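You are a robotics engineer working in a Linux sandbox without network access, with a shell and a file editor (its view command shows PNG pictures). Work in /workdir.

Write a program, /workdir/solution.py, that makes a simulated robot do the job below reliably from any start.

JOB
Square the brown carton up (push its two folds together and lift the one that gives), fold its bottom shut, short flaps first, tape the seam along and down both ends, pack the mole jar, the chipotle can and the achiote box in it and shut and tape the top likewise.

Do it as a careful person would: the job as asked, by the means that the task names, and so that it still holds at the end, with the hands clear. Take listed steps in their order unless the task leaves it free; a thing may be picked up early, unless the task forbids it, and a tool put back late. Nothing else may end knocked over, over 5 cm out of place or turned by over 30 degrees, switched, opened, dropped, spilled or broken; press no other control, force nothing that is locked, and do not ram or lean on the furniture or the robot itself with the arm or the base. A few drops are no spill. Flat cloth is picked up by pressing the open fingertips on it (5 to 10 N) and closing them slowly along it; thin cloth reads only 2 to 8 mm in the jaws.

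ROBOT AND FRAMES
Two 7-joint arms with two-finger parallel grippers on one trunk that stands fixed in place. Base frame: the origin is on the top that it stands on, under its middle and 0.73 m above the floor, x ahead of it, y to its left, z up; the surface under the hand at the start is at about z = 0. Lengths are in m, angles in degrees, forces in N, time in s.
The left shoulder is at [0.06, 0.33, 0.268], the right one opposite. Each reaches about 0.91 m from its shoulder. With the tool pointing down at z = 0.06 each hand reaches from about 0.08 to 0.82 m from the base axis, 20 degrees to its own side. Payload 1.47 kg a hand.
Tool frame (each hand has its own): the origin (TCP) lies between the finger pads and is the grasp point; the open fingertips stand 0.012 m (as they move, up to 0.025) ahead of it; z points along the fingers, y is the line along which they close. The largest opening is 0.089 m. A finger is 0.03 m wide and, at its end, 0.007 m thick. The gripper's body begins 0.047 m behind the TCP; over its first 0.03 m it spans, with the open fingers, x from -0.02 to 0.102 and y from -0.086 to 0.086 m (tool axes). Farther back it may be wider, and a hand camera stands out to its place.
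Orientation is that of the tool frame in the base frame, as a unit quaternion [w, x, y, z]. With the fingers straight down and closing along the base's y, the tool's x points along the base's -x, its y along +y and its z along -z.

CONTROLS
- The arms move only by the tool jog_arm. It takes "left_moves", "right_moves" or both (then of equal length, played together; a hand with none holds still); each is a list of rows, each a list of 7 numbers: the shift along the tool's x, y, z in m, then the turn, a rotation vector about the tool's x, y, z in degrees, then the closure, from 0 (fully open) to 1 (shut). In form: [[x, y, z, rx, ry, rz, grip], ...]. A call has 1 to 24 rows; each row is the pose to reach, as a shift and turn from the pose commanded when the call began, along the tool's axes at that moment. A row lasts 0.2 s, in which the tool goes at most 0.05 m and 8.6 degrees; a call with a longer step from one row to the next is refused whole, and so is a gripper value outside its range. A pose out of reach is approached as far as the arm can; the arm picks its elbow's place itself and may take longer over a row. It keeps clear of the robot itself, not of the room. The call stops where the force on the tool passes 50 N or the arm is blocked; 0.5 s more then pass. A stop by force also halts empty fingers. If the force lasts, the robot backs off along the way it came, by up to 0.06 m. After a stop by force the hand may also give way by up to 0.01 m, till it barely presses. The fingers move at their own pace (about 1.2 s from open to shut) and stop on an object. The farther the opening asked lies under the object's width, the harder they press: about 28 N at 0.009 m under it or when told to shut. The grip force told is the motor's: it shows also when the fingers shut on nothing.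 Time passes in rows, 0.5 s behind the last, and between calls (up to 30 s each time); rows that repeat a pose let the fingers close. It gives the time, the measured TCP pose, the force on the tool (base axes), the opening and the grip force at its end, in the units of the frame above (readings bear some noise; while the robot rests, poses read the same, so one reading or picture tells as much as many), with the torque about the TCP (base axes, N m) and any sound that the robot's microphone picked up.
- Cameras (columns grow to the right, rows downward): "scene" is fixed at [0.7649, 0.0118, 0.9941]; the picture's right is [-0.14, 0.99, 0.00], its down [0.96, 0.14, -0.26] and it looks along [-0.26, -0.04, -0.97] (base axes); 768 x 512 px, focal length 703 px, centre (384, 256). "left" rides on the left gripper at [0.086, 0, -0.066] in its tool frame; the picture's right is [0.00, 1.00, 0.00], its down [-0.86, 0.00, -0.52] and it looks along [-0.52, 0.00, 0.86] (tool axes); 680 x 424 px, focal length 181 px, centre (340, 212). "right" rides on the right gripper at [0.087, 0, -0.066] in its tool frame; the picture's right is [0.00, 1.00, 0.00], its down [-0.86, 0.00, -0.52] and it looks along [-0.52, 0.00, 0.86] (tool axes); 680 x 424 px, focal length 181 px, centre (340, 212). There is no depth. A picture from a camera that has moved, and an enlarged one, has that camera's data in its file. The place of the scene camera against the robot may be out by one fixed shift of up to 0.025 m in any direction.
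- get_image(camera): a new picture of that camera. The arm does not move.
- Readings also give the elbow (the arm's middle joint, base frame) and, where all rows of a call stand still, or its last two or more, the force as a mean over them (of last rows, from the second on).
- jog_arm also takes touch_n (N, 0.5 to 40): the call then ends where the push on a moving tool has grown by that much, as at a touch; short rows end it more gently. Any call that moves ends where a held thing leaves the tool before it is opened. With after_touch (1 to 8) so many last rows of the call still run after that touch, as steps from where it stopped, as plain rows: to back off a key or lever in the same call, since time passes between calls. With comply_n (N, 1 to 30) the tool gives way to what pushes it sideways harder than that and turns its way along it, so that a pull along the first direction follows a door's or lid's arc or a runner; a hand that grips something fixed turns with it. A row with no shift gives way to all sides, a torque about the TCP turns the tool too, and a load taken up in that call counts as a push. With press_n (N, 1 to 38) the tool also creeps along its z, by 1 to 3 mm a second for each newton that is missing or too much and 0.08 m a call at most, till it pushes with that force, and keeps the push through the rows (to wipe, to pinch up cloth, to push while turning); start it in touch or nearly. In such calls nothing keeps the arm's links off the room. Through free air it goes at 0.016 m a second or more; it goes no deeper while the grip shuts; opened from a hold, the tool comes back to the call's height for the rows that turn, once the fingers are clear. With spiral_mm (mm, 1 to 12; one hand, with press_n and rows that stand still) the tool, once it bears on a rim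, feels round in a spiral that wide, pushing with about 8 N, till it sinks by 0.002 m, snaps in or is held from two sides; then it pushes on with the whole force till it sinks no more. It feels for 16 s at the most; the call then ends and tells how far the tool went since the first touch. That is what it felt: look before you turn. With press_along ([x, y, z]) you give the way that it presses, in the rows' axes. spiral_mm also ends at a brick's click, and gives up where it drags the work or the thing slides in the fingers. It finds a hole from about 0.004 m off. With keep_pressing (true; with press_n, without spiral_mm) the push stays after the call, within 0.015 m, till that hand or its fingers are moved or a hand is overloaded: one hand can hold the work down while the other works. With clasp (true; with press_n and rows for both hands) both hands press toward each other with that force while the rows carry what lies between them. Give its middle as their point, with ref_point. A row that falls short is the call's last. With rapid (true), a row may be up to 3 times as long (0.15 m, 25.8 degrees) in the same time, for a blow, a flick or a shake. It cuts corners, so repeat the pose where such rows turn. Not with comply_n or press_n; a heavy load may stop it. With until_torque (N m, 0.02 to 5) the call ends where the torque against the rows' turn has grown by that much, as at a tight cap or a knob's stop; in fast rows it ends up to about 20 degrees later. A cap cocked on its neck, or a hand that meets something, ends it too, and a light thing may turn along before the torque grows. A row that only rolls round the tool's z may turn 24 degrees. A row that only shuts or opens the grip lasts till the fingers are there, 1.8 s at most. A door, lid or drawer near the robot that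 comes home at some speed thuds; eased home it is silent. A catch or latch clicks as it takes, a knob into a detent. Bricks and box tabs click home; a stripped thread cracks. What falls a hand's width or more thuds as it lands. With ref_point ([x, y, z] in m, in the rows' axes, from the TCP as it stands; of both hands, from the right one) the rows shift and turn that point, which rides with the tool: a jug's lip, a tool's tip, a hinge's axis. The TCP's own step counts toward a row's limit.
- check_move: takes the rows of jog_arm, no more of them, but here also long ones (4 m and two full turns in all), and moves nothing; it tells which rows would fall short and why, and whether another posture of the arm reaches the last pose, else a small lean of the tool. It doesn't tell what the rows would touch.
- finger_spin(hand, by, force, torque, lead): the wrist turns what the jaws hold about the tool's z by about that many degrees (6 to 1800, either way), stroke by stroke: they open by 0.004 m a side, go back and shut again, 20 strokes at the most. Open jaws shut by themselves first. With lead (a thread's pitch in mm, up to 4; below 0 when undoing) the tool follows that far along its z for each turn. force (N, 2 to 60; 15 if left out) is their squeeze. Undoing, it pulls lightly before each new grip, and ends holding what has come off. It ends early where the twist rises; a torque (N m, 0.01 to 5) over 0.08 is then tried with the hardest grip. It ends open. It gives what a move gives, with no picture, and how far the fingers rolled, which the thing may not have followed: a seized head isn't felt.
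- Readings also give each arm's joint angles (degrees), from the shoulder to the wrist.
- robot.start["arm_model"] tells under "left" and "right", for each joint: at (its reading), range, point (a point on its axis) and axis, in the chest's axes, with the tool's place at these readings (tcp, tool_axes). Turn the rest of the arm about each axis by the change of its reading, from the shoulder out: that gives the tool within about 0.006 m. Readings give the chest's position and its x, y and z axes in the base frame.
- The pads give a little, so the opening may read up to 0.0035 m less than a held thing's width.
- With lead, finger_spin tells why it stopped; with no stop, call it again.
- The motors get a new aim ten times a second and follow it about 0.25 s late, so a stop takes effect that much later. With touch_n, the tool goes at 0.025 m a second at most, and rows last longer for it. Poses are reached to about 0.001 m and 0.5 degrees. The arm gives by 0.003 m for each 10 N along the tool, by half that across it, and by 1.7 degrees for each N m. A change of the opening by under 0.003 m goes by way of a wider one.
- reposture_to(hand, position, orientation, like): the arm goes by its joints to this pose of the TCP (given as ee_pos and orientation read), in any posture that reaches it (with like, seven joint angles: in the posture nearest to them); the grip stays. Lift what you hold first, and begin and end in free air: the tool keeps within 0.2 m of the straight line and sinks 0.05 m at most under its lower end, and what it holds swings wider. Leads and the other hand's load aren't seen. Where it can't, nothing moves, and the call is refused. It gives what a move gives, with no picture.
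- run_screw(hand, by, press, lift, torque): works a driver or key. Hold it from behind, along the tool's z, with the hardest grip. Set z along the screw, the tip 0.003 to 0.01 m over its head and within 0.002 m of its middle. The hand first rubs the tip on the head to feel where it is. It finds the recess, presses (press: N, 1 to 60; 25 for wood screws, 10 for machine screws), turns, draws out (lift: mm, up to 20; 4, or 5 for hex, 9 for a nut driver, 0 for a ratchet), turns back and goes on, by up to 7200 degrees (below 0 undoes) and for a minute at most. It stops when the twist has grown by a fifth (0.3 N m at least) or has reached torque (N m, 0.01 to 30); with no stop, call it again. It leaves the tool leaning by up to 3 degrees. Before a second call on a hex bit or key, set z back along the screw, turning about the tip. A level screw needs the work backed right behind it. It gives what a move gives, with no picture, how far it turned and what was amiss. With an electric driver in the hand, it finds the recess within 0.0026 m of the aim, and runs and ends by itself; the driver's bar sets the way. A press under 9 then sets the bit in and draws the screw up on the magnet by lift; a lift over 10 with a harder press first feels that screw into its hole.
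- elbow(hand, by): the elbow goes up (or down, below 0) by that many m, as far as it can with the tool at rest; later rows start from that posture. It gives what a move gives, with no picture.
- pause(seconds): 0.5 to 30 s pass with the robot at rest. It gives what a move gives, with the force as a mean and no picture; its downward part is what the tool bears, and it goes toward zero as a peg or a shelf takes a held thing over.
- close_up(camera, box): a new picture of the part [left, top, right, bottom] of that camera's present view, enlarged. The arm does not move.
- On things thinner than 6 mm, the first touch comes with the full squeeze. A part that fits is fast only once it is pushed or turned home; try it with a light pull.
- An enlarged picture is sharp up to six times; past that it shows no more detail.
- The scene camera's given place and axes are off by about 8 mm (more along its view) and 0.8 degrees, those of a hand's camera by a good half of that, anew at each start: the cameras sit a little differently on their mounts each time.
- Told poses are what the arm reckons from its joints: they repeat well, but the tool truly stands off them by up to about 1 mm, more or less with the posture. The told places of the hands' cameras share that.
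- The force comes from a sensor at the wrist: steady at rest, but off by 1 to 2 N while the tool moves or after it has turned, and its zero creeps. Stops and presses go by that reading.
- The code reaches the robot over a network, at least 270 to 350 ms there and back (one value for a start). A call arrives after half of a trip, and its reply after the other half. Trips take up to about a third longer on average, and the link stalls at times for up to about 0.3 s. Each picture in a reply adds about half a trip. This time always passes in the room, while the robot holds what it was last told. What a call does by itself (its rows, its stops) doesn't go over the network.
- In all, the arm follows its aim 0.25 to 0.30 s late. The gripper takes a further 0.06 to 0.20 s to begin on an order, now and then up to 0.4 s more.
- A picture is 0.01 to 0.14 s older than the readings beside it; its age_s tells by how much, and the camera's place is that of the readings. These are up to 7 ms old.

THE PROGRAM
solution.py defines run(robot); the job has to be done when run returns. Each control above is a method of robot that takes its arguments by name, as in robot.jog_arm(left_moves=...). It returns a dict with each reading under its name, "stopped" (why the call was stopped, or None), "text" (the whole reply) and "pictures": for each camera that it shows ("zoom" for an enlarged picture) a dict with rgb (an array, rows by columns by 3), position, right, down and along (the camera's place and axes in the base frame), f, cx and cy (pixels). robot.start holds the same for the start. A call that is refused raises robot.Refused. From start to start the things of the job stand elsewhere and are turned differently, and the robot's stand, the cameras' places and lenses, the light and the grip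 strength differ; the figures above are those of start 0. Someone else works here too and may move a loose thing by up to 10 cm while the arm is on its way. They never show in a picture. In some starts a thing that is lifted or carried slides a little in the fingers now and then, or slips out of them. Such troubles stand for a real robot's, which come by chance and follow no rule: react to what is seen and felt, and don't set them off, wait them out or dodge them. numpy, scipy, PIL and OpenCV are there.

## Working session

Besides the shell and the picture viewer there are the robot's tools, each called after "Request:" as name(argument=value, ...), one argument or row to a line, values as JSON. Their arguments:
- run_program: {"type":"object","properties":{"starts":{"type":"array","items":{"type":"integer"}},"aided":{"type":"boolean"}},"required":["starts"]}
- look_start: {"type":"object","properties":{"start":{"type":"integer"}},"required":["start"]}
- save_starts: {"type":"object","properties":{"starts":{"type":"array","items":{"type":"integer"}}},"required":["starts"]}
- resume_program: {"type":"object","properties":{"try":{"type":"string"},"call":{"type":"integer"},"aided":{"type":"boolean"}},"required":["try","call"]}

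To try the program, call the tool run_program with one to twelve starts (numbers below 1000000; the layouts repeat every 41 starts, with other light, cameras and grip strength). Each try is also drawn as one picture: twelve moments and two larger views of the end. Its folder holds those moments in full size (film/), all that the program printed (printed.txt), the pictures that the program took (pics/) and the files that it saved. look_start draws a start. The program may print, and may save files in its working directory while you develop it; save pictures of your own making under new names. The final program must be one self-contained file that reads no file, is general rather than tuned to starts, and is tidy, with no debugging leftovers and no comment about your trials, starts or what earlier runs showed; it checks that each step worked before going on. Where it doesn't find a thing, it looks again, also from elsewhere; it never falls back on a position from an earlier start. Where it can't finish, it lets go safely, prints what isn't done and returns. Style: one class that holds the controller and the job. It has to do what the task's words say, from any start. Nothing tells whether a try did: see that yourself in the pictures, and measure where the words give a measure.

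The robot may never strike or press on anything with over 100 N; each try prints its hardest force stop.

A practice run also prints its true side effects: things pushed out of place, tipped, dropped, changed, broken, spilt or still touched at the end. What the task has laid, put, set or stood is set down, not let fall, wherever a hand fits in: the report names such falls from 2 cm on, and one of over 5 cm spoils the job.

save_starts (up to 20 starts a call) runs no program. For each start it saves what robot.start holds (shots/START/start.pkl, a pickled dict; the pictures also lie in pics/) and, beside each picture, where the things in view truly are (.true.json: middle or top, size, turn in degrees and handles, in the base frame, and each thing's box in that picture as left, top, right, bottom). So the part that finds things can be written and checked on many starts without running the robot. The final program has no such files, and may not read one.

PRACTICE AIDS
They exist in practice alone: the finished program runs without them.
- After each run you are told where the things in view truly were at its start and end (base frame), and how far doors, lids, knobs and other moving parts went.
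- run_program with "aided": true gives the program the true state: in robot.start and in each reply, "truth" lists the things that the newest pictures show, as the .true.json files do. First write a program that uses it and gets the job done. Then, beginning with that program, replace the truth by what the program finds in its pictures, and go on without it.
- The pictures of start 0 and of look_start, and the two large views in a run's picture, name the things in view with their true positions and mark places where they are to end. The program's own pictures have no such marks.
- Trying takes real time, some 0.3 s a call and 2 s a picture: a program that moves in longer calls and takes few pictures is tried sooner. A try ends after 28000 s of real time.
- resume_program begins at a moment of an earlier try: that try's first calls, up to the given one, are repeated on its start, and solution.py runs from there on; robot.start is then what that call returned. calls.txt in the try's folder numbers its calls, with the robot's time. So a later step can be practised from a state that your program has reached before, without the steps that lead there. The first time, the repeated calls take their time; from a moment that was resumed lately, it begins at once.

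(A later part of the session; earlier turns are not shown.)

```bash
cd /workdir && python3 - <<'E'
p='src/b_sight.py'; s=open(p).read()
s=s.replace('''    "yellow": lambda r, y, l: ((r + y - 0.15) / 0.25).clip(-0.5, 1) * (l > -1),
''','''    "yellow": lambda r, y, l: np.maximum((r + y - 0.15) / 0.25, np.minimum(  # in glare it is only light, and not grey
        (r + y + 0.4) / 0.12, (l - np.minimum(cv2.blur(l, (91, 91)) + 0.1, 0.25)) / 0.12)).clip(-0.5, 1) * (l > -1),
''')
s=s.replace('''(-0.24 - r - y) / 0.12,''','''(-0.24 - 0.3 * (l - 0.1).clip(0, 0.6) - r - y) / 0.12,''')
open(p,'w').write(s)
E
cat > dev/goodtest.py <<'E'
"""goodtest.py order RUNGLOB: survey search of goods on first looks; near search on later looks"""
import sys; sys.path.insert(0,'/workdir/dev')
from relook import *
ns,d=dry.make(27); G=list(ns['GOODS']); order=[G[int(k)] for k in sys.argv[1]]
for run in sorted(sum((glob.glob('/workdir/runs/'+a) for a in sys.argv[2:]),[])):
    run=run.split('/')[-1]; N=sorted(int(f.split('_')[-1][:-4]) for f in glob.glob(f'/workdir/runs/{run}/look*')); out=[]
    views,d.pose,d.form,T,pics=getlook(ns,run,N[0])
    def rep(name,p,q):
        if name in T: out.append('%s q%.2f e%.0f'%(name[-3:],q,1e3*np.linalg.norm(p[:2]-T[name]['centre'][:2]))+(' a%.0f'%ns['wrap'](p[2]-T[name]['yaw'],180) if 'box' in name else ''))
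    d.report=rep
    d.hide(views,'carton'); d.hide(views,'leaflet'); d.pose['tape gun']=ns['vec'](.45,0,180); d.spy_near(views,'tape gun',.56); d.hide(views,'tape gun')
    for name in order:
        d.pose[name]=ns['vec'](.45,0,180); d.spy_near(views,name,.56); d.hide(views,name)
    for n in N:
        T=pickle.load(open(f'/workdir/runs/{run}/look_{n}.pkl','rb'))[5]
        if G[2] in T and T[G[2]]['centre'][1]<.12 and T[G[2]]['centre'][2]<.03:
            views=getlook(ns,run,n)[0][1:2]; sh=ns['SHAPES'][G[2]][-1:]; p=ns['search'](views,sh,*ns['around']((*T[G[2]]['centre'][:2],T[G[2]]['yaw']),.06,.015)); out.append('| in'); rep(G[2],p,ns['quality'](views,sh,p)); break
    print(run,*out)
E
python3 dev/goodtest.py 201 '039*' '040_start[4-9]' & python3 dev/goodtest.py 012 '039*' '040_start[4-9]' > /tmp/o2; wait; cat /tmp/o2
```

```text
039_start1 box q0.75 e5 a-1 jar q0.63 e5 can q0.61 e2 | in box q0.80 e1 a1
039_start2 box q0.38 e6 a1 jar q0.26 e4 can q0.25 e653 | in box q0.88 e3 a2
039_start27 box q0.86 e10 a-0 jar q0.49 e4 can q0.75 e4 | in box q0.88 e1 a0
039_start3 box q0.77 e5 a0 jar q0.42 e1 can q0.40 e2
040_start4 box q0.74 e2 a-1 jar q0.58 e5 can q0.43 e3
040_start5 box q0.48 e4 a-2 jar q0.61 e2 can q0.35 e2
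040_start6 box q0.71 e1 a-2 jar q0.30 e5 can q0.36 e1
040_start7 box q0.73 e5 a0 jar q0.00 e13 can q0.30 e4
040_start8 box q0.66 e2 a1 jar q0.27 e4 can q0.08 e3
040_start9 box q0.46 e5 a0 jar q0.57 e6 can q0.29 e6
039_start1 jar q0.63 e5 can q0.61 e2 box q0.78 e5 a-1 | in box q0.80 e1 a1
039_start2 jar q0.26 e4 can q0.25 e653 box q0.38 e6 a1 | in box q0.88 e3 a2
039_start27 jar q0.49 e4 can q0.74 e5 box q0.86 e10 a-0 | in box q0.88 e1 a0
039_start3 jar q0.42 e1 can q0.40 e2 box q0.77 e5 a0
040_start4 jar q0.58 e5 can q0.43 e3 box q0.74 e2 a-1
040_start5 jar q0.61 e2 can q0.35 e2 box q0.48 e4 a-2
040_start6 jar q0.30 e5 can q0.36 e1 box q0.71 e1 a-2
040_start7 jar q0.00 e13 can q0.30 e4 box q0.73 e5 a0
040_start8 jar q0.27 e4 can q0.08 e3 box q0.66 e2 a1
040_start9 jar q0.57 e6 can q0.29 e6 box q0.46 e5 a0
```

```bash
cd /workdir && sed -i "s/    d.hide(views,'carton'); d.hide(views,'leaflet')/    d.spy_flat(views); d.hide(views,'carton'); d.hide(views,'leaflet')/" dev/goodtest.py && python3 dev/goodtest.py 201 '039*' '040_start[4-9]'; grep -h "see can\|see jar\|see box\|see tray\|see leaf" runs/040*/out.txt | awk '{print $2,$6}' | sort | awk '{a[$1]=a[$1]" "$2} END{for(k in a) print k,substr(a[k],1,60)}'; python3 - <<'E'
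import sys; sys.path.insert(0,'/workdir/dev')
import glob
print(glob.glob('/workdir/runs/02[0-5]*/pics/*right.png')[:8])
E
```

```text
039_start1 box q0.75 e5 a-1 jar q0.63 e5 can q0.60 e1 | in box q0.80 e1 a1
039_start2 box q0.39 e6 a1 jar q0.25 e4 can q0.23 e652 | in box q0.88 e3 a2
039_start27 box q0.86 e10 a-0 jar q0.47 e3 can q0.73 e4 | in box q0.88 e1 a0
039_start3 box q0.77 e5 a0 jar q0.41 e1 can q0.37 e2
040_start4 box q0.75 e2 a-2 jar q0.57 e5 can q0.43 e3
040_start5 box q0.49 e4 a-1 jar q0.62 e2 can q0.35 e2
040_start6 box q0.70 e1 a-2 jar q0.29 e5 can q0.36 e1
040_start7 box q0.73 e5 a0 jar q0.01 e13 can q0.31 e4
040_start8 box q0.65 e2 a0 jar q0.28 e4 can q0.36 e789
040_start9 box q0.45 e5 a-0 jar q0.57 e6 can q0.30 e6
jar  q0.20 q0.58 q0.58 q0.58 q0.60 q0.61 q0.62 q0.62 q0.63 q0.63
can  q0.00 q0.00 q0.00 q0.07 q0.15 q0.27 q0.28 q0.29 q0.30 q0.41
box  q0.14 q0.30 q0.52 q0.74 q0.74 q0.76 q0.77 q0.84 q0.84 q0.84
leaflet  q0.17 q0.19 q0.19 q0.20 q0.21 q0.22 q0.22 q0.22 q0.23 q0.23
tray  q0.30 q0.30 q0.42 q0.42 q0.44 q0.52 q0.52
[]
```

```bash
cd /workdir && python3 - <<'E'
def sub(p,*pairs):
    s=open(p).read()
    for a,b in zip(pairs[::2],pairs[1::2]):
        assert s.count(a)==1,(p,s.count(a),a)
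        s=s.replace(a,b)
    open(p,'w').write(s)
def cut(p,a,b,new):
    s=open(p).read(); i=s.index(a); j=s.index(b,i) if b else len(s); open(p,'w').write(s[:i]+new+s[j:])
open('dev/ed.py','w').write('''def sub(p,*pairs):
    p='/workdir/src/'+p if '/' not in p else p; s=open(p).read()
    for a,b in zip(pairs[::2],pairs[1::2]):
        assert s.count(a)==1,(p,s.count(a),a)
        s=s.replace(a,b)
    open(p,'w').write(s)
def cut(p,a,b,new):
    p='/workdir/src/'+p if '/' not in p else p; s=open(p).read(); i=s.index(a); j=s.index(b,i) if b else len(s); open(p,'w').write(s[:i]+new+s[j:])
''')
E
python3 - <<'E'
import sys; sys.path.insert(0,'/workdir/dev')
from ed import *
sub('a_geom.py','"""A step did not work and cannot be mended."""','"""A step has not worked."""')
sub('c_motion.py',
'''        self.load = {h: np.zeros((0, 4)) for h in HANDS}  # balls round what a hand holds, in its tool frame
''','''        self.held = {}  # hand: the name of what it holds
        self.home = {}  # name: the pose of a thing that was taken, and that of the hand which took it
''',
'''        self.table_end = None
''','''        self.table_end = None  # how far out the carton's middle may stand
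        self.taped_at = None  # the carton's heading when the last strip was laid
        self.failures = 0  # how often the present step has gone wrong
''',
'''    # -------------------------------------------------------------- moving
''','''    def tool_balls(self, hand, grip):
        """Balls round a hand and what it holds, in its tool frame."""
        return np.vstack([hand_balls(grip), *(LOADS[self.held[hand]] if hand in self.held else ())])

    def check_held(self):
        for hand, name in self.held.items():
            if self.width(hand) < WIDTHS[name] - 0.008 or self.reply[hand + "_gripper_force"] < 6:
                self.call("pause", seconds=2)
                if self.width(hand) < WIDTHS[name] - 0.008:
                    del self.held[hand]
                    self.note(name, self.pose[name])
                    raise Trouble(f"the {name} has slipped from the fingers")

    # -------------------------------------------------------------- moving
''',
'''                self.keep_holding(before, batch[0])
                row =''','''                self.keep_holding(before, batch[0])
            self.check_held()
            if stopped:
                row =''',
'''not any(len(self.load[h]) and h + " hand" in stopped for h in HANDS)''','''True''',
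'''        arm, tool = self.arm[hand], np.vstack([hand_balls(grip), self.load[hand]])''','''        arm, tool = self.arm[hand], self.tool_balls(hand, grip)''',
'''    def hand_gap(self, hand, path, but=()):
        """How near a hand and its load come to the things along a path."""''','''    def hand_gap(self, hand, path, but=(), avoid=None):
        """How near a hand and its load come to the things, and to the balls to avoid, along a path."""''',
'''[np.vstack([hand_balls(g), self.load[hand]]) for _, _, g in path]''','''[self.tool_balls(hand, grip) for _, _, grip in path]''',
'''        return gap_to_blocks(centres, tools[0][:, 3], self.blocks(but)).min()
''','''        gap = gap_to_blocks(centres, tools[0][:, 3], self.blocks(but)).min()
        return gap if avoid is None else min(gap, gap_to_balls(centres, tools[0][:, 3], *avoid).min() - 0.01)
''',
'''                if not stopped:
                    return
                self.settle()
                self.keep_holding(before, [hand])
                if not self.mere_parting(stopped) or len(self.load[hand]) or depth > 4:''','''                if stopped:
                    self.settle()
                    self.keep_holding(before, [hand])
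                self.check_held()
                if not stopped:
                    return
                if not self.mere_parting(stopped) or depth > 4:''',
'''    def reach(self, steps):
        """Brings the hands to the first of the steps, in postures that suit all of them."""
        goals = {}
        for hand in steps[0]:
''','''    def glide(self, hand, path):
        """Takes a load to the start of a path along straight lines. Tells whether the arm can go that way."""
        ends, other = [self.aim[hand], path[0]], self.standing(OTHER[hand])
        high = [moved(end, (max(w[0][2] for w in ends) - end[0][2]) * UP) for end in ends]
        for lead in (ends, [ends[0], *between(*ends, 2)[:1], ends[1]], [ends[0], *high, ends[1]]):
            if len(lead) == 3:
                lead[1] = moved(lead[1], (high[0][0][2] - lead[1][0][2]) * UP)
            if self.hand_gap(hand, lead, avoid=other) > 0.008 and self.follow(hand, self.joints(hand)[None], lead + path, other)[0][0] > 0.25:
                return self.go(hand, *lead[1:], step=0.025, turn=6)
        print("no glide", hand)  # DEV
        return False

    def reach(self, steps):
        """Brings the hands to the first of the steps, in postures that suit all of them."""
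        goals = {}
        for hand in steps[0]:
            if hand in self.held and self.glide(hand, [step[hand] for step in steps]):
                return
''')
# settle + keep_holding merged; mere_parting simplified
cut('c_motion.py','    def settle(self):','    def go(self, hand','''    def settle(self, before, moving):
        """After a stop both hands stay where they are; the left one takes up its push on the carton again."""
        self.aim = {h: (*self.measured(h), self.aim[h][2]) for h in HANDS}
        if self.holding_down and "left" not in moving:
            self.move([{"left": before["left"]}])

''')
sub('c_motion.py','''                self.settle()
                self.keep_holding(before, batch[0])
''','''                self.settle(before, batch[0])
''','''                    self.settle()
                    self.keep_holding(before, [hand])
''','''                    self.settle(before, [hand])
''','return self.mere_parting(stopped) and','return PARTED in stopped and','if not self.mere_parting(stopped) or depth','if PARTED not in stopped or depth')
cut('b_sight.py','NOTHING = np','GUN_GRIP','''PARTED = "held thing"  # a stop with these words also comes when fingers that pressed on something come off it
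''')
cut('b_sight.py','GUN_BALLS =','ROOMY','')
open('/workdir/src/b_sight.py','a').write('''WIDTHS = {"tape gun": 0.022, **{name: size[1] for name, size in GOODS.items()}}
# Balls round each thing, in the frame of the tool that holds it.
LOADS = {"tape gun": [(-.188, -.034, .008, .03), (-.084, .026, .008, .058), (-.14, -.025, .008, .03),
                      (.1, 0, .008, .02), (.06, 0, .008, .02), (-.04, 0, .008, .03)],
         "mole jar": [(0, 0, .015, .042)], "chipotle can": [(0, 0, .022, .036)],
         "achiote box": [(.017, 0, .013, .028), (.057, 0, .013, .028)]}
''')
sub('d_find.py','''        x = max(0.5, self.pose["leaflet"][0] + 0.15) if "leaflet" in self.pose else 0.55
        height = 0.24 if self.form == "flat" else 0.33
        free = [h for h in HANDS if not len(self.load[h]) and not (self.holding_down and h == "left")]
        if free:
            self.reach([{h: (vec(x, -0.08 + 0.24 * SIDE[h], height), frame(-UP, X), 0.0) for h in free}])''',
'''        x = max(0.5, self.pose["leaflet"][0] + 0.15) if "leaflet" in self.pose else 0.55
        apart, rise = ((0.24, 0), (0.34, 0.04), (0.16, 0.07))[self.failures % 3]
        height = (0.24 if self.form == "flat" else 0.33) + rise
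        free = [h for h in HANDS if h not in self.held and not (self.holding_down and h == "left")]
        if free:
            self.reach([{h: (vec(x, -0.08 + apart * SIDE[h], height), frame(-UP, X), 0.0) for h in free}])''',
'"""Takes the free hands up to where their cameras overlook the table."""','"""Takes the free hands up to where their cameras overlook the table: after each failure to other places."""',
"  # the carton's middle may stand this far out","",
'''        for name in ("leaflet", "tape gun", "achiote box", "mole jar", "chipotle can"):
            self.pose.setdefault(name, vec(0.45, 0, 180))
            if not (self.spy(views, name, *board) if name == "leaflet" else self.spy_near(views, name, 0.56)):
                raise Trouble(f"the {name} is not to be seen")
            self.hide(views, name)
''','''        if self.spy(views, "leaflet", *board):
            self.hide(views, "leaflet")
        else:
            raise Trouble("the leaflet is not to be seen")
        for name, beside in (("tape gun", None), ("achiote box", None), ("chipotle can", "achiote box"), ("mole jar", "chipotle can")):
            if not (beside and self.spy_near(views, name, 0.16, self.pose[beside]) or self.spy_near(views, name, 0.56, vec(0.45, 0, 180))):
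                raise Trouble(f"the {name} is not to be seen")
            self.hide(views, name)
''','''    def spy_near(self, views, name, reach):
        pose = self.pose[name]
''','''    def spy_near(self, views, name, reach, pose):
''','if self.spy_near(views, name, reach):','if self.spy_near(views, name, reach, self.pose[name]):')
E
sed -i 's/d.spy_near(views,name,.12)/d.spy_near(views,name,.12,was)/' dev/refind.py
cat > dev/goodtest.py <<'E'
"""goodtest.py RUNGLOB...: replays survey() on the saved start pictures and first look"""
import sys; sys.path.insert(0,'/workdir/dev')
from relook import *
from multiprocessing import Pool
def one(run):
    run=run.split('/')[-1]; start=int(run.split('start')[1]); N=sorted(int(f.split('_')[-1][:-4]) for f in glob.glob(f'/workdir/runs/{run}/look*')); out=[]
    ns,d=dry.make(start%41); D=pickle.load(open(f'/workdir/runs/{run}/look_{N[0]}.pkl','rb')); T=D[5]
    if os.path.exists(f'/workdir/runs/{run}/start.pkl'): d.robot.start=d.reply=pickle.load(open(f'/workdir/runs/{run}/start.pkl','rb'))
    d.stand_back=lambda:None; d.look=lambda:[ns['View'](D[6][c],d.cameras[c],*D[3]) for c in D[4]]
    def rep(name,p,q): out.append('%s %.2f'%(name[-3:],q)+(' e%.0f'%(1e3*np.linalg.norm(p[:2]-T[name]['centre'][:2])) if name in T else ''))
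    d.report=rep
    try: ns['Packer'].survey(d)
    except ns['Trouble'] as e: out.append(str(e))
    return run+' '+' '.join(out)+' cal %s'%bool(d.cameras['scene'].error.any())
import os
if __name__=='__main__':
    for o in Pool(2).imap(one,sorted(sum((glob.glob('/workdir/runs/'+a) for a in sys.argv[1:]),[]))): print(o)
E
python3 dev/goodtest.py '039*' '040_start[4-9]'
```

```text
039_start1 ton 0.90 let 0.26 ton 0.94 ton -3.93 let 0.23 gun 0.78 box 0.89 e2 can 0.74 e3 jar 0.71 e2 ray 0.23 cal True
039_start2 ton 0.83 let 0.19 ton 0.92 ton -3.93 let 0.22 gun 0.85 box 0.81 e0 can 0.51 e1 jar 0.63 e2 ray 0.50 cal True
039_start27 ton 0.91 let 0.23 ton 0.91 ton -2.84 let 0.25 gun 0.73 box 0.86 e8 can 0.61 e2 jar 0.68 e1 ray 0.12 cal True
039_start3 ton 0.91 let 0.25 ton 0.91 ton -3.08 let 0.19 gun 0.73 box 0.92 e1 can 0.56 e1 jar 0.65 e1 ray 0.44 cal True
040_start4 ton 0.95 let 0.22 ton 0.97 ton -3.30 let 0.25 gun 0.82 box 0.78 e1 can 0.55 e2 jar 0.61 e1 ray 0.43 cal True
040_start5 ton 0.90 let 0.30 ton 0.96 ton -2.50 let 0.27 gun 0.85 box 0.54 e1 can 0.41 e2 jar 0.70 e2 ray 0.44 cal True
040_start6 ton 0.86 let 0.20 ton 0.95 ton -2.27 let 0.23 gun 0.82 box 0.89 e2 can 0.51 e2 jar 0.63 e2 ray 0.31 cal True
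040_start7 ton 0.89 let 0.21 ton 0.92 ton -2.58 let 0.24 gun 0.83 box 0.90 e1 can 0.49 e2 jar 0.20 e6 ray 0.43 cal True
040_start8 ton 0.83 let 0.17 ton 0.90 ton -3.54 let 0.23 gun 0.82 box 0.93 e1 can 0.54 e1 jar 0.70 e0 ray 0.30 cal True
040_start9 ton 0.89 let 0.23 ton 0.95 ton -3.32 let 0.22 gun 0.78 box 0.71 e1 can 0.53 e3 jar 0.66 e3 ray 0.52 cal True
```

```bash
cd /workdir && python3 - <<'E'
import sys; sys.path.insert(0,'/workdir/dev')
from ed import *
sub('b_sight.py','"tape gun": 0.3}','"tape gun": 0.3, "leaflet": 0.08, "tray": 0.06}',
 '"achiote box": (0.032, -0.037, 0)}','"achiote box": (0.03, -0.037, 0)}')
cut('c_motion.py','        ends, other = [self.aim[hand], path[0]]','            if self.hand_gap(hand, lead','''        now, goal, other = self.aim[hand], path[0], self.standing(OTHER[hand])
        high = [moved(w, (max(now[0][2], goal[0][2]) - w[0][2]) * UP) for w in (now, *between(now, goal, 2))]
        for lead in ([now, goal], [now, high[1], goal], [now, *high, goal]):
''')
# ---- squaring
cut('e_job.py','    def raise_walls(','        def bent(angle)','''    def raise_walls(self):
        """Pushes the two folds together and lifts the one that gives, till the carton lies square."""
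        form, self.form = self.form, "lying tube"
        end = self.best_place(TIPPING, *self.clasp_needs(partial(self.tipping, *self.tips()[0])))
        self.form = form
        self.note("carton", self.pose["carton"])
        steps = self.approach("carton", self.raising, [end])[0]
        wall, start = self.lower_wall(self.pose["carton"])
        self.move([self.fold_step(wall, start, 0.012, 0.025)])
        self.come_down(steps[1], 5)
        rest = self.squeeze()
        self.move([self.fold_step(wall, start, -0.007)], step=0.004)
        if start < 10:
            if self.squeeze() - rest < 3:
                raise Trouble("the fingers have missed the folds")
            self.move([self.fold_step(wall, 7, -0.014), self.fold_step(wall, 7, -0.02 - 0.003 * self.failures)], step=0.003)
            self.show("pushed")  # DEV
        del self.things["carton"]
        if not (self.move(steps[3:9], step=0.012, touch_n=12) and self.move(steps[9:], step=0.012)):
            self.move([self.fold_step(wall, start, -0.007), steps[1]], step=0.012)
            raise Trouble("the fold does not give")
        self.form = "lying tube"
        self.note("carton", (*end, 0))
        self.show("up")  # DEV

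    def crease_folds(self, overbend):
        """Bends the lying carton past square by its upper fold, so that it springs back to square."""
        wall = self.pose["carton"][:3]
        lifter, stay = self.fold_step(wall, 90)

''')
cut('e_job.py','    def square(self):','    # ------------------------------------------------- turning','''    def square(self):
        if self.failures:
            self.form = "lying tube"
            self.find("carton")
            if self.pose["carton"][3] > 81:
                self.form = "flat"
                self.note("carton", self.pose["carton"][:3])
        if self.form == "flat":
            self.make_room()
        self.raise_walls()
        self.crease_folds(145 + 2 * self.failures)
        self.find("carton")
        if abs(self.pose["carton"][3]) > 9:
            raise Trouble("the carton does not stay square")

''')
sub('e_job.py','''    # ------------------------------------------------------------ squaring
''','''    # ------------------------------------------------------------ handling

    def come_down(self, step, newtons=4):
        if not self.move([step], step=0.01, turn=3, touch_n=newtons):
            raise Trouble("a hand has come down on something")

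    def squeeze(self):
        """How hard the hands press toward each other."""
        return (self.force("left") - self.force("right")) @ unit(self.aim["left"][0] - self.aim["right"][0]) / 2

    def take(self, hand, name, grasp, options, onward):
        """Grips a thing by grasp(pose, option) and lifts it, if possible in a posture that also suits the onward steps."""
        def way(pose, option):
            low = grasp(pose, option[1])
            return [{hand: moved(low, rise * UP)} for rise in (0.09, 0, 0.1)] + onward * option[0]

        low = self.approach(name, way, list(product((1, 0), options)), ("scene", hand))[0][1]
        self.come_down(low)
        self.grip(hand, 1.0)
        if abs(self.width(hand) - WIDTHS[name] + 0.001) > 0.005:
            self.move([low])
            raise Trouble(f"the fingers have missed the {name}")
        self.home.setdefault(name, (self.pose[name], low[hand]))
        self.held[hand] = name
        del self.things[name]

    def put_back(self, hand):
        """Sets what a hand holds down where it was first taken from."""
        name = self.held[hand]
        pose, low = self.home[name]
        self.reach([{hand: moved(low, rise * UP, 1.0)} for rise in (0.1, 0)])
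        self.go(hand, moved(low, 0.06 * UP, 1.0), step=0.02)
        self.go(hand, moved(low, 0, 1.0), step=0.005, touch_n=8)
        del self.held[hand], self.home[name]
        self.grip(hand, low[2])
        self.go(hand, moved(low, 0.1 * UP))
        self.note(name, pose)

    # ------------------------------------------------------------ squaring
''')
# ---- clasping
cut('e_job.py','        steps, option = self.approach("carton", way, options)','    def tips(self):','''        steps, option = self.approach("carton", way, options)
        self.come_down(steps[1])
        rest = self.squeeze()
        try:
            self.move(steps[2:3], step=0.005)
            print("clasp", option, round(self.squeeze() - rest, 1))  # DEV
            if self.squeeze() - rest < 3:
                raise Trouble("the hands have missed the carton")
            del self.things["carton"]
            there = self.move(steps[3:-3], step=0.02, turn=5)
            if not there and steps_between(self.aim["left"], steps[-3]["left"], 0.02, 5) > 3:
                self.move([{h: moved(self.aim[h], -0.005 * UP) for h in HANDS}], step=0.002)
                raise Trouble("the carton was stopped on its way")
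            self.form = form
            self.note("carton", goal)
            self.move(steps[-3:-2], step=0.002)
            self.show("carried %.1f" % (self.squeeze() - rest))  # DEV
        finally:
            apart = unit((self.aim["left"][0] - self.aim["right"][0]) * (1, 1, 0))
            self.move([{h: moved(self.aim[h], 0.028 * SIDE[h] * apart) for h in HANDS}], step=0.008)
            self.move([{h: moved(self.aim[h], 0.015 * SIDE[h] * apart + 0.05 * UP) for h in HANDS}])

''')
cut('e_job.py','    def tip_over(','    def swivel(','''    def tip_over(self, number, form):
        if self.form != form:
            if number:
                self.set_for(TIPPING, *(need for tip in self.tips()[number:] for need in self.clasp_needs(partial(self.tipping, *tip))))
            self.carry(partial(self.tipping, *self.tips()[number]), form, self.pose["carton"][:3])
        self.upright = number == 2
        self.find("carton")

''')
cut('e_job.py','    def set_for(','    # ------------------------------------------------------------- folding','''    def set_for(self, headings, *needs, near=None):
        """Moves the carton, if need be, to where the hands have room for what is needed; near picks which way round."""
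        goal = self.best_place(headings, *needs).copy()
        if near is not None:
            goal[2] += 180 * round((near - goal[2]) / 180)
        if (goal != self.pose["carton"]).any():
            self.swivel(goal)

''')
# ---- folding
cut('e_job.py','        if not self.move(steps[1:2], step=0.01, touch_n=6):','    def fold_short_flaps','''        self.come_down(steps[1], 6)
        bent = self.move(steps[2:-3], step=0.006, touch_n=14)
        self.call("pause", seconds=seconds if bent else 0.5)
        pushes = {h: self.force(h) for h in HANDS}
        self.show("shorts")  # DEV
        if not bent:
            raise Trouble("something is in the way of a short flap")
        self.move(steps[-3:], step=0.015)
        self.call("pause", seconds=0.5)
        self.show("shorts %.1f %.1f" % tuple(norm(pushes[h] - self.force(h)) for h in HANDS))  # DEV
        if min(norm(pushes[h] - self.force(h)) for h in HANDS) < 0.8:
            raise Trouble("a hand has missed its short flap")
        self.form = "low trough" if self.upright else "tall trough"

''')
cut('e_job.py','''        if not self.move(steps[1:2], step=0.01, touch_n=4):
            raise Trouble("the fingers came down on something")
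        if not self.move(steps[2:]''','        self.show("longs")','''        self.come_down(steps[1])
        if not self.move(steps[2:], step=0.008, touch_n=18):
            self.show("jam")  # DEV
            self.move(steps[4::-1], step=0.015)
            self.bend_short_flaps(65, 155, 0.076, 30)
            raise Trouble("the long flaps catch on the short ones")
''')
sub('e_job.py','''        self.go("left", self.hold_pose(pose, -0.007), step=0.002, turn=2)
        self.holding_down = True
        self.shift("right", 0.02 * UP, step=0.005)
        self.shift("right", 0.04 * UP - 0.03 * along)
        self.face_the_end()
''','''        self.go("left", self.hold_pose(pose, -0.007), step=0.002, turn=2)
        self.holding_down = True
        self.shift("right", 0.02 * UP, step=0.005)
        self.shift("right", 0.04 * UP - 0.03 * along)
        if not 4 < self.force("left")[2] < 25:
            self.let_go()
            raise Trouble("the left hand does not hold the long flaps down")
''','''        if self.go("left", self.hold_pose(self.pose["carton"], -0.01), step=0.01, touch_n=5):
''','''        self.come_down({"left": self.hold_pose(self.pose["carton"], 0.012)}, 5)
        if self.go("left", self.hold_pose(self.pose["carton"], -0.01), step=0.004, touch_n=5):
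''')
# ---- taping
cut('e_job.py','''    @staticmethod
    def gun_grasp''','    def roller_at','''    @staticmethod
    def gun_grasp(pose, _=None):
        return placed(vec(GUN_GRIP, 0, 0.037), pose), frame(-UP, -axes_of(pose)[1]), 0.35

    def handle_in_hand(self):
        """The pixels of the right hand's camera that the gun's red handle covers."""
        view = self.look(("right",))[0]
        count, labels, sizes, _ = cv2.connectedComponentsWithStats(np.uint8(view.colour("red") > 0))
        return labels == 1 + np.argmax(sizes[1:, cv2.CC_STAT_AREA]) if count > 1 else labels > 0

    def take_gun(self):
        """Brings the gun to the start of a strip, and makes sure that it still lies in the fingers as it was gripped."""
        steps = self.strip_way(self.pose["carton"])
        self.take("right", "tape gun", self.gun_grasp, [None], steps)
        gripped = self.handle_in_hand()
        self.shift("right", 0.1 * UP, step=0.012)
        self.reach(steps)
        now = self.handle_in_hand()
        print("handle", gripped.sum(), now.sum(), round((gripped ^ now).sum() / max(gripped.sum(), 1), 3))  # DEV
        if (gripped ^ now).sum() > 9.25 * gripped.sum():
            raise Trouble("the tape gun has slid in the fingers")

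''')
cut('e_job.py','    def lay_strip(self):','    def face_the_end','''    def roll(self, by, press, newtons, rest, give, most):
        """Presses the roller on the carton and rolls it on, as long as the carton is not pushed away."""
        if not self.press("right", press, newtons, rest, give, most):
            raise Trouble("the roller does not bear on the carton")
        self.shift("right", by, step=0.0045)
        print("roll", (self.force("right") - rest).round(1), len(self.sounds))  # DEV
        if (rest - self.force("right")) @ unit(by) > 4:
            self.shift("right", -0.01 * unit(by) - 0.01 * press)
            raise Trouble("the roller has caught on something")

    def lay_strip(self):
        """Rolls tape up the carton's right end and along the seam to past its middle, and draws the gun off."""
        along, wall, steps = axes_of(self.pose["carton"], left=True)[1], -END - ROLLER_RADIUS, self.strip_way(self.pose["carton"])
        self.move(steps[1:2], step=0.015)
        self.call("pause", seconds=0.5)
        rest, self.sounds = self.force("right"), []
        for _ in range(2):
            self.roll(0.018 * UP, along, 4.5, rest, 0.002, 0.04)
        self.press("right", along, 4.5, rest, 0.002, 0.01)
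        self.go("right", self.roller_at(wall - 0.006, -0.008), self.roller_at(wall, 0.026), self.roller_at(0.018 - END, 0.024), step=0.008)
        self.roll(0.04 * along, -UP, 7, rest, 0.0006, 0.035)
        if "rip" not in self.sounds:
            raise Trouble("no tape comes off the roll")
        self.let_go()
        for _ in range(2):
            self.roll(0.05 * along, -UP, 7, rest, 0.0006, 0.01)
        self.go("right", self.roller_at(0.035, 0.03), steps[-1]["right"], step=0.015)

''')
cut('e_job.py','    def tape_half(self):',None,'''    def tape_half(self):
        if self.holding_down:
            self.face_the_end()
            self.find("carton")
        else:
            self.hold_down()
        self.take_gun()
        self.lay_strip()
        self.put_back("right")
        self.check_strip()
        self.taped_at = self.pose["carton"][2]

    def face_the_gun(self):
        self.set_for(TAPING, (self.strip_way, [None]), (self.long_flap_way, [None]), (partial(self.short_flap_way, 0, 150, 0.07), (0, 12, 24)))

    def turn_round(self):
        self.set_for(TAPING, (self.strip_way, [None]), near=self.taped_at - 180)

''')
sub('b_sight.py','ROOMY =','''TRIES = 5  # at each step
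# Headings of the carton's seam that suit each piece of work, best first.
TIPPING, TAPING, PACKING = (95, 105, 85, 115, 75), (115, 106, 123, 97), (105, 95, 115, 85, 125, 75)
ROOMY =''')
sub('c_motion.py','''                break
        return False

    # ------------------------------------------------------------ planning''','''                break
        return abs(missing) < 0.4 * newtons

    # ------------------------------------------------------------ planning''')
open('/workdir/src/f_pack.py','w').write('''    # ------------------------------------------------------------- packing

    @staticmethod
    def goods_grasp(name, point, out, play, lean=None, roll=0):
        """The left hand at a thing that stands at a point, with its camera toward out and its fingers this much wider."""
        height, offset, usual = GRASPS[name]
        lean = usual if lean is None else lean
        return (point + offset * out + (height + 0.02 * abs(sin(roll))) * UP, rot(out, roll) @ frame(-UP * cos(lean) - out * sin(lean), out),
                1 - (WIDTHS[name] + play) / OPENING if play else 1.0)

    @staticmethod
    def berth(name, pose):
        """Where a thing is to stand, and the side for the hand's camera.

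        The three stand in a row across the middle, where the short flaps pass them when they are creased."""
        middle, along, across = axes_of(pose, left=True)
        side = {"mole jar": 1, "chipotle can": -1}.get(name)
        return (middle + 0.054 * side * across, -side * across) if side else (middle + 0.009 * along, -along)

    def pick(self, name):
        def grasp(pose, option):
            out = rot(UP, option[0] + pose[2] * (name == "achiote box")) @ X
            return self.goods_grasp(name, vec(*pose[:2], 0), out, 0.024, roll=option[1])

        toward = heading(self.berth(name, self.pose["carton"])[1])
        options = ([(turn, roll) for roll in (0, 14, -14) for turn in (0, 180)] if name == "achiote box"
                   else [(toward + turn, 0) for turn in sorted(range(-180, 180, 20), key=abs)])
        self.take("left", name, grasp, options, self.stow_way(name, self.pose["carton"])[:1])
        self.shift("left", 0.1 * UP, step=0.015)

    def stow_way(self, name, pose, _=None, play=0):
        point, out = self.berth(name, pose)
        lean, track = GRASPS[name][2], [(0.215, 0, 0)]
        if lean:
            track = (0.215, 0.018, 15 * (name == "mole jar")), (0.125, 0.014, 2), (0.085, 0.014, 2), (0.068, 0.003, lean)
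        return [{"left": self.goods_grasp(name, point + off * out + rise * UP, out, play, tilt)} for rise, off, tilt in (*track, (0.026, 0, lean))]

    def set_down(self, name):
        """Lowers a thing the last bit into its berth, lets go of it and takes the hand out of the carton."""
        if self.shift("left", -0.036 * UP, step=0.002, touch_n=4):
            raise Trouble(f"the {name} does not reach the bottom")
        steps = self.stow_way(name, self.pose["carton"], play=0.009)[::-1]
        print("set", self.aim["left"][0] - steps[0]["left"][0], self.force("left"))  # DEV
        del self.held["left"]
        self.grip("left", steps[0]["left"][2])
        self.move(steps, step=0.015, turn=4)
        self.go("left", moved(self.aim["left"], 0.02 * UP, 0.0))

    def seen_inside(self, name):
        """How far from its berth a thing's top is seen in the carton, or None."""
        views, top = self.find("carton")[1:2], SHAPES[name][-1:]
        point, out = self.berth(name, self.pose["carton"])
        pose = search(views, top, *around((*point[:2], heading(out)), 0.03, 0.015))
        self.report(name, pose, quality(views, top, pose)); print("berth", pose[:2] - point[:2])  # DEV
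        return vec(*pose[:2], 0) - point if quality(views, top, pose) > 0.45 else None

    def pack(self, name):
        way = partial(self.stow_way, name)
        if name in self.pose:
            self.set_for(PACKING, *((partial(self.stow_way, other), [None]) for other in GOODS if other in self.pose))
            self.pick(name)
            steps = self.approach("carton", way)[0]
            try:
                if not self.move(steps[1:], step=0.008, turn=3, touch_n=4):
                    self.show("blocked")  # DEV
                    raise Trouble(f"the {name} does not go in")
                self.set_down(name)
            finally:
                if "left" not in self.held:
                    self.things.pop(name, None)
                    del self.pose[name]
        else:
            self.reach(way(self.pose["carton"], play=0.03)[:1])
        off = self.seen_inside(name)
        if off is None:
            raise Trouble(f"the {name} is not to be seen in the carton")
        if norm(off) > 0.012:
            steps = way(self.pose["carton"] + off, play=0.014)
            for step in [*steps, {"left": moved(steps[-1]["left"], -0.024 * UP)}]:
                self.come_down(step)
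            self.grip("left", 1.0)
            self.held["left"] = name
            self.move(way(self.pose["carton"])[-1:], step=0.004, touch_n=6)
            self.set_down(name)

    # ------------------------------------------------------------- the job

    def steps(self):
        def shut(side):
            return [(f"set the carton straight to shut its {side}", self.face_the_gun),
                    (f"fold the short {side} flaps", self.fold_short_flaps), (f"fold the long {side} flaps", self.fold_long_flaps),
                    (f"tape the first half of the {side} seam", self.tape_half), ("turn the carton round", self.turn_round),
                    (f"tape the second half of the {side} seam", self.tape_half)]

        return [("find the things", self.survey), ("square the carton", self.square), ("stand it bottom up", partial(self.tip_over, 0, "tube")),
                *shut("bottom"), ("lay it on its side", partial(self.tip_over, 1, "lying")), ("stand it upright", partial(self.tip_over, 2, "tall")),
                *((f"pack the {name}", partial(self.pack, name)) for name in GOODS), *shut("top"), ("take the hands away", self.stand_back)]

    def back_off(self, for_good=False):
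        """Lifts the hands off the work and puts back what they hold."""
        if "carton" in self.pose:
            self.note("carton", self.pose["carton"])
        self.holding_down &= not for_good
        for hand in HANDS[self.holding_down:]:
            for _ in range(4):
                if self.hand_gap(hand, [self.aim[hand]], ("leaflet", "room")) < 0.02:
                    self.shift(hand, 0.05 * UP, step=0.01, touch_n=15)
        for hand in list(self.held):
            self.put_back(hand)

    def attempt(self, text, *actions):
        """Tells whether the actions have worked."""
        try:
            for action in actions:
                action()
        except (Trouble, self.robot.Refused) as trouble:
            print(f"Trying to {text}: {trouble}.")
            self.trouble(text, trouble)  # DEV
            return False
        return True

    def do_job(self):
        steps = self.steps()
        for number, (text, step) in enumerate(steps):
            if not self.begin(number, text): continue  # DEV
            for self.failures in range(TRIES):
                if self.attempt(text, step):
                    break
                self.attempt("back off", partial(self.back_off, self.failures == TRIES - 1))
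            else:
                self.attempt("take the hands away", self.stand_back)
                print("Not done: " + "; ".join(text for text, _ in steps[number:]) + ".")
                return
        print("The carton is packed, and taped shut at the bottom and the top.")


def run(robot):
    Packer(robot).do_job()
''')
s=open('dev/harness.py').read()
i=s.index('    def play(')
s=s[:i]+'''    def begin(s, k, text):
        if s.span[0] <= k <= s.span[1] + 1: s.step = k; s.mark(k, text)
        return s.span[0] <= k <= s.span[1]
    def trouble(s, text, e):
        where = '>'.join(x.name for x in traceback.extract_tb(e.__traceback__)[2:]); print('TROUBLE', s.robot.n, where); say('[%d] call %d: %s (%s)' % (s.step, s.robot.n, str(e)[:70], where[-50:]))
    def play(s, first=0, last=99):
        s.span = first, last
        if first == 0: pickle.dump(s.robot.start, open('start.pkl', 'wb'))
        s.do_job(); say('last step', s.step)
'''
open('dev/harness.py','w').write(s)
s=open('dev/dry.py').read()
s=s.replace("        def check_packed(s,name): del s.pose[name]\n","        def seen_inside(s,name): return np.zeros(3)\n        def check_held(s): pass\n        def handle_in_hand(s): return np.ones(3,bool)\n        def squeeze(s): s.sq=getattr(s,'sq',0)+5; return s.sq\n        def force(s,h): return np.array([0,0,10.*s.holding_down*(h=='left')])\n        def width(s,h): return 0\n")
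open('dev/dry.py','w').write(s)
E
python3 dev/dry.py 27,30,2,9 2>&1 | tail -30
```

```text
27: cpu 17 spot [0.538 0 ]
   [6] no glide right
   [8] no glide right
   [13] no glide left
   [17] no glide right
   [19] no glide right
30: cpu 44
   [1] astray right [ 0.015 -0.002 0.007] [-16.811 55.945 13.657 29.451 12.419 105.513 69.526] spot [ 0.615 -0.06 ]
   [4] reach 0.4 left carton gap 0.025 ball 17 slack 15 haste 6 [ 32 21 1 103 -8 38 160]; reach 0.4 right carton gap 0.025 ball 17 slack 35 haste 7 [10 30 6 65 15 79 68]
   [6] no glide right
   [7] reach 0.15 left leaflet gap 0.013 ball 14 slack 15 haste 22 [-151 -43 160 74 55 56 28]
   [8] no glide right
   [12] no glide left
   [14] place 0.26 [ 0.689 -0.004 -65 ]
   [15] reach 0.4 left carton gap 0.025 ball 17 slack 36 haste 5 [ 20 34 4 93 -2 34 139]; reach 0.4 right carton gap 0.025 ball 17 slack 16 haste 7 [15 50 5 46 13 74 78]
   [17] no glide right
   [18] reach 0.36 left leaflet gap 0.058 ball 14 slack 12 haste 22 [-7 68 38 42 -3 60 46]; reach 0.32 left leaflet gap 0.021 ball 14 slack 20 haste 24 [ 85 46 -56 116 22 16 155]; reach -0.01 right leaflet gap 0.004 ball 14 slack 3 haste 24 [ 81 36 -53 124 -3 11 172]
   [19] no glide right
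2: cpu 18 spot [ 0.539 -0.006]
   [6] no glide right
   [8] no glide right
   [17] no glide right
   [19] no glide right
9: cpu 20 spot [ 0.489 -0.06 ]
   [6] no glide right
   [8] no glide right
   [17] no glide right; no glide right
   [19] no glide right; no glide right
```

```bash
cd /workdir && cat > /tmp/t.py <<'E'
import sys; sys.path.insert(0,'/workdir/dev')
import dry,numpy as np
ns,d=dry.make(int(sys.argv[1])); globals().update({k:ns[k] for k in('moved','between','UP','OTHER')})
g=d.glide
def glide(hand,path):
    now, goal, other = d.aim[hand], path[0], d.standing(OTHER[hand]); q=d.joints(hand)
    high = [moved(w, (max(now[0][2], goal[0][2]) - w[0][2]) * UP) for w in (now, *between(now, goal, 2))]
    r=g(hand,path)
    if not r:
      print(now[0],goal[0],q.round())
      for lead in ([now, goal], [now, high[1], goal], [now, *high, goal]):
        m,t=d.follow(hand,q[None],lead+path,other); print('  %.3f %.3f %.2f'%(d.hand_gap(hand,lead),d.hand_gap(hand,lead,avoid=other),m[0]),end=' '); d.explain(hand,t[0])
    return r
d.glide=glide
for k,(t,f) in enumerate(d.steps()):
    if k not in (8,19): f()
E
python3 /tmp/t.py 27;  python3 /tmp/t.py 9 | tail -10
```

```text
no glide right
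[0.53  0.    0.504] [ 0.558 -0.398  0.137] [ 45.   8.  16. 109.  71. -61. -51.]
  -0.002 -0.002 -3.73 right leaflet gap 0.013 ball 2 slack 0 haste 21 [  31.    5.  -23.  104.  175.  -39. -171.]
  0.071 0.071 -3.52 right leaflet gap 0.012 ball 2 slack 0 haste 28 [  23.    6.  -11.   76.  175.  -62. -166.]
  0.071 0.071 -6.50 right carton gap -0.055 ball 12 slack -33 haste 28 [  -5.   76.   24.   -3.  156.  -95. -175.]
no glide left
[0.289 0.323 0.13 ] [0.534 0.046 0.245] [ 90. -38. -66. 148. 138. -58. -55.]
  -0.020 -0.020 -5.66 left carton gap 0.015 ball 17 slack 0 haste 17 [ 168.  -64.  -87.   82.  115.  -95. -158.]
  0.015 0.015 -5.64 left carton gap 0.015 ball 17 slack 0 haste 14 [ 164.  -61.  -85.   85.  119.  -95. -149.]
  0.015 0.015 -5.66 left carton gap 0.015 ball 17 slack 0 haste 14 [ 164.  -60.  -86.   85.  119.  -95. -149.]
no glide right
[ 0.558 -0.398  0.137] [ 0.612 -0.238  0.33 ] [ -1.  12.  -7. 117.   2.  50.  -9.]
  0.026 0.026 -4.33 right leaflet gap 0.062 ball 1 slack 0 haste 35 [  18.  -11.    4.  146.  175.   45. -168.]
  0.030 0.030 -4.46 right leaflet gap 0.062 ball 1 slack 0 haste 52 [  37.  -12.  -15.  146.  175.   44. -172.]
  0.030 0.030 -4.62 right leaflet gap 0.063 ball 1 slack 0 haste 58 [  42.  -12.  -20.  146.  175.   44. -174.]
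no glide right
[ 0.455 -0.47   0.137] [ 0.577 -0.268  0.414] [ -5.  -2. -14. 136.  -1.  47. -19.]
  0.023 0.023 -0.59 right room gap -0.024 ball 7 slack 13 haste 26 [136. -61. -71. 151.  28. -82. -65.]
  0.030 0.030 -0.58 right room gap -0.024 ball 7 slack 14 haste 38 [134. -57. -72. 151.  28. -81. -61.]
  0.030 0.030 -0.58 right room gap -0.024 ball 7 slack 14 haste 39 [134. -58. -72. 151.  28. -81. -62.]
no glide right
[ 0.455 -0.47   0.137] [ 0.612 -0.268  0.33 ] [  1.  -2. -20. 136.  -1.  47. -19.]
  0.025 0.025 -1.80 right room gap -0.028 ball 7 slack 8 haste 37 [147. -80. -69. 142.  23. -87. -86.]
  0.030 0.030 -0.64 right room gap -0.027 ball 7 slack 9 haste 37 [143. -80. -80. 147.  13. -86. -79.]
  0.030 0.030 -0.62 right room gap -0.026 ball 7 slack 10 haste 35 [142. -80. -86. 149.   8. -85. -76.]
```

```bash
cd /workdir && python3 - <<'E'
import sys; sys.path.insert(0,'/workdir/dev')
from ed import *
cut('e_job.py','    def take(self','        self.come_down(low)','''    def take(self, hand, name, way, options=(None,)):
        """Grips a thing. way(pose, option) gives the grasp and the poses that the arm should be able to go on to."""
        def steps(pose, option):
            path = way(pose, option)
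            return [{hand: w} for w in (moved(path[0], 0.09 * UP), *path)]

        low = self.approach(name, steps, options, ("scene", hand))[0][1]
''')
sub('e_job.py','''        return placed(vec(GUN_GRIP, 0, 0.037), pose), frame(-UP, -axes_of(pose)[1]), 0.35''','''        return [(placed(vec(GUN_GRIP, 0, 0.037), pose), frame(-UP, -axes_of(pose)[1]), 0.35)]''',
'self.take("right", "tape gun", self.gun_grasp, [None], steps)','self.take("right", "tape gun", self.gun_grasp)',
'''        steps = self.strip_way(self.pose["carton"])
        self.take(''','''        self.take(''','''        self.reach(steps)
        now = self.handle''','''        self.reach(self.strip_way(self.pose["carton"]))
        now = self.handle''')
cut('f_pack.py','        def grasp(pose, option):','        self.shift("left", 0.1 * UP','''        def way(pose, option):
            roll, onward, turn = option
            grasp = self.goods_grasp(name, vec(*pose[:2], 0), rot(UP, turn + pose[2] * boxy) @ X, 0.024, roll=roll)
            return [grasp] + onward * [moved(grasp, 0.215 * UP), *(step["left"] for step in self.stow_way(name, self.pose["carton"]))]

        boxy, toward = name == "achiote box", heading(self.berth(name, self.pose["carton"])[1])
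        turns = (0, 180) if boxy else [toward + turn for turn in sorted(range(-180, 180, 20), key=abs)]
        self.take("left", name, way, list(product((0, 14, -14) if boxy else (0,), (1, 0), turns)))
''')
sub('c_motion.py','''but=("carton", "table"), best=-np.inf):
        """The first option whose way leaves hands and arms enough room, or else the one that leaves most, and its mark."""''','''but=("carton", "table"), best=-np.inf, first=None):
        """The first option whose way leaves hands and arms enough room, or else the one that leaves most, and its mark.

        With first, the hands' room counts in only so many steps."""''','self.hand_gap(hand, path, but) for','self.hand_gap(hand, path[:first], but) for')
sub('d_find.py','''"tray" * (name in GOODS)))[0]''','''"tray" * (name in GOODS)), first=2 if name in GOODS else None)[0]''')
E
python3 dev/dry.py all > /tmp/dry.txt 2>&1 &
sleep 560; awk '/^[0-9]+:/{s=$1} /TROUBLE|astray|place|glide left|Error/{print s,$0}' /tmp/dry.txt | cut -c1-200; grep -c cpu /tmp/dry.txt
```

```text
1:    [13] no glide left
8:    [13] no glide left
13:    [13] no glide left
17:    [1] reach 0.06 left leaflet gap 0.034 ball 1 slack 4 haste 13 [ 35 -31 -33 177 136 -12 -69]; reach -9.0 right no posture; TROUBLE the right arm has no room to work ['square', 'raise_walls', 'ap
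25:    [13] no glide left
27:    [13] no glide left
28:    [13] no glide left
29:    [11] no glide left
30:    [1] astray right [ 0.015 -0.002 0.007] [-16.811 55.945 13.657 29.451 12.419 105.513 69.526] spot [ 0.615 -0.06 ]
30:    [14] place 0.26 [ 0.689 -0.004 -65 ]
38:    [1] reach -0.42 right leaflet gap -0.016 ball 14 slack 61 haste 4 [ -3 30 26 91 -14 63 36]; TROUBLE the right arm has no room to work ['square', 'make_room', 'approach', 'reach']
41
```

```bash
cd /workdir && ./go.sh 0 99
```

```text
(no output)
```

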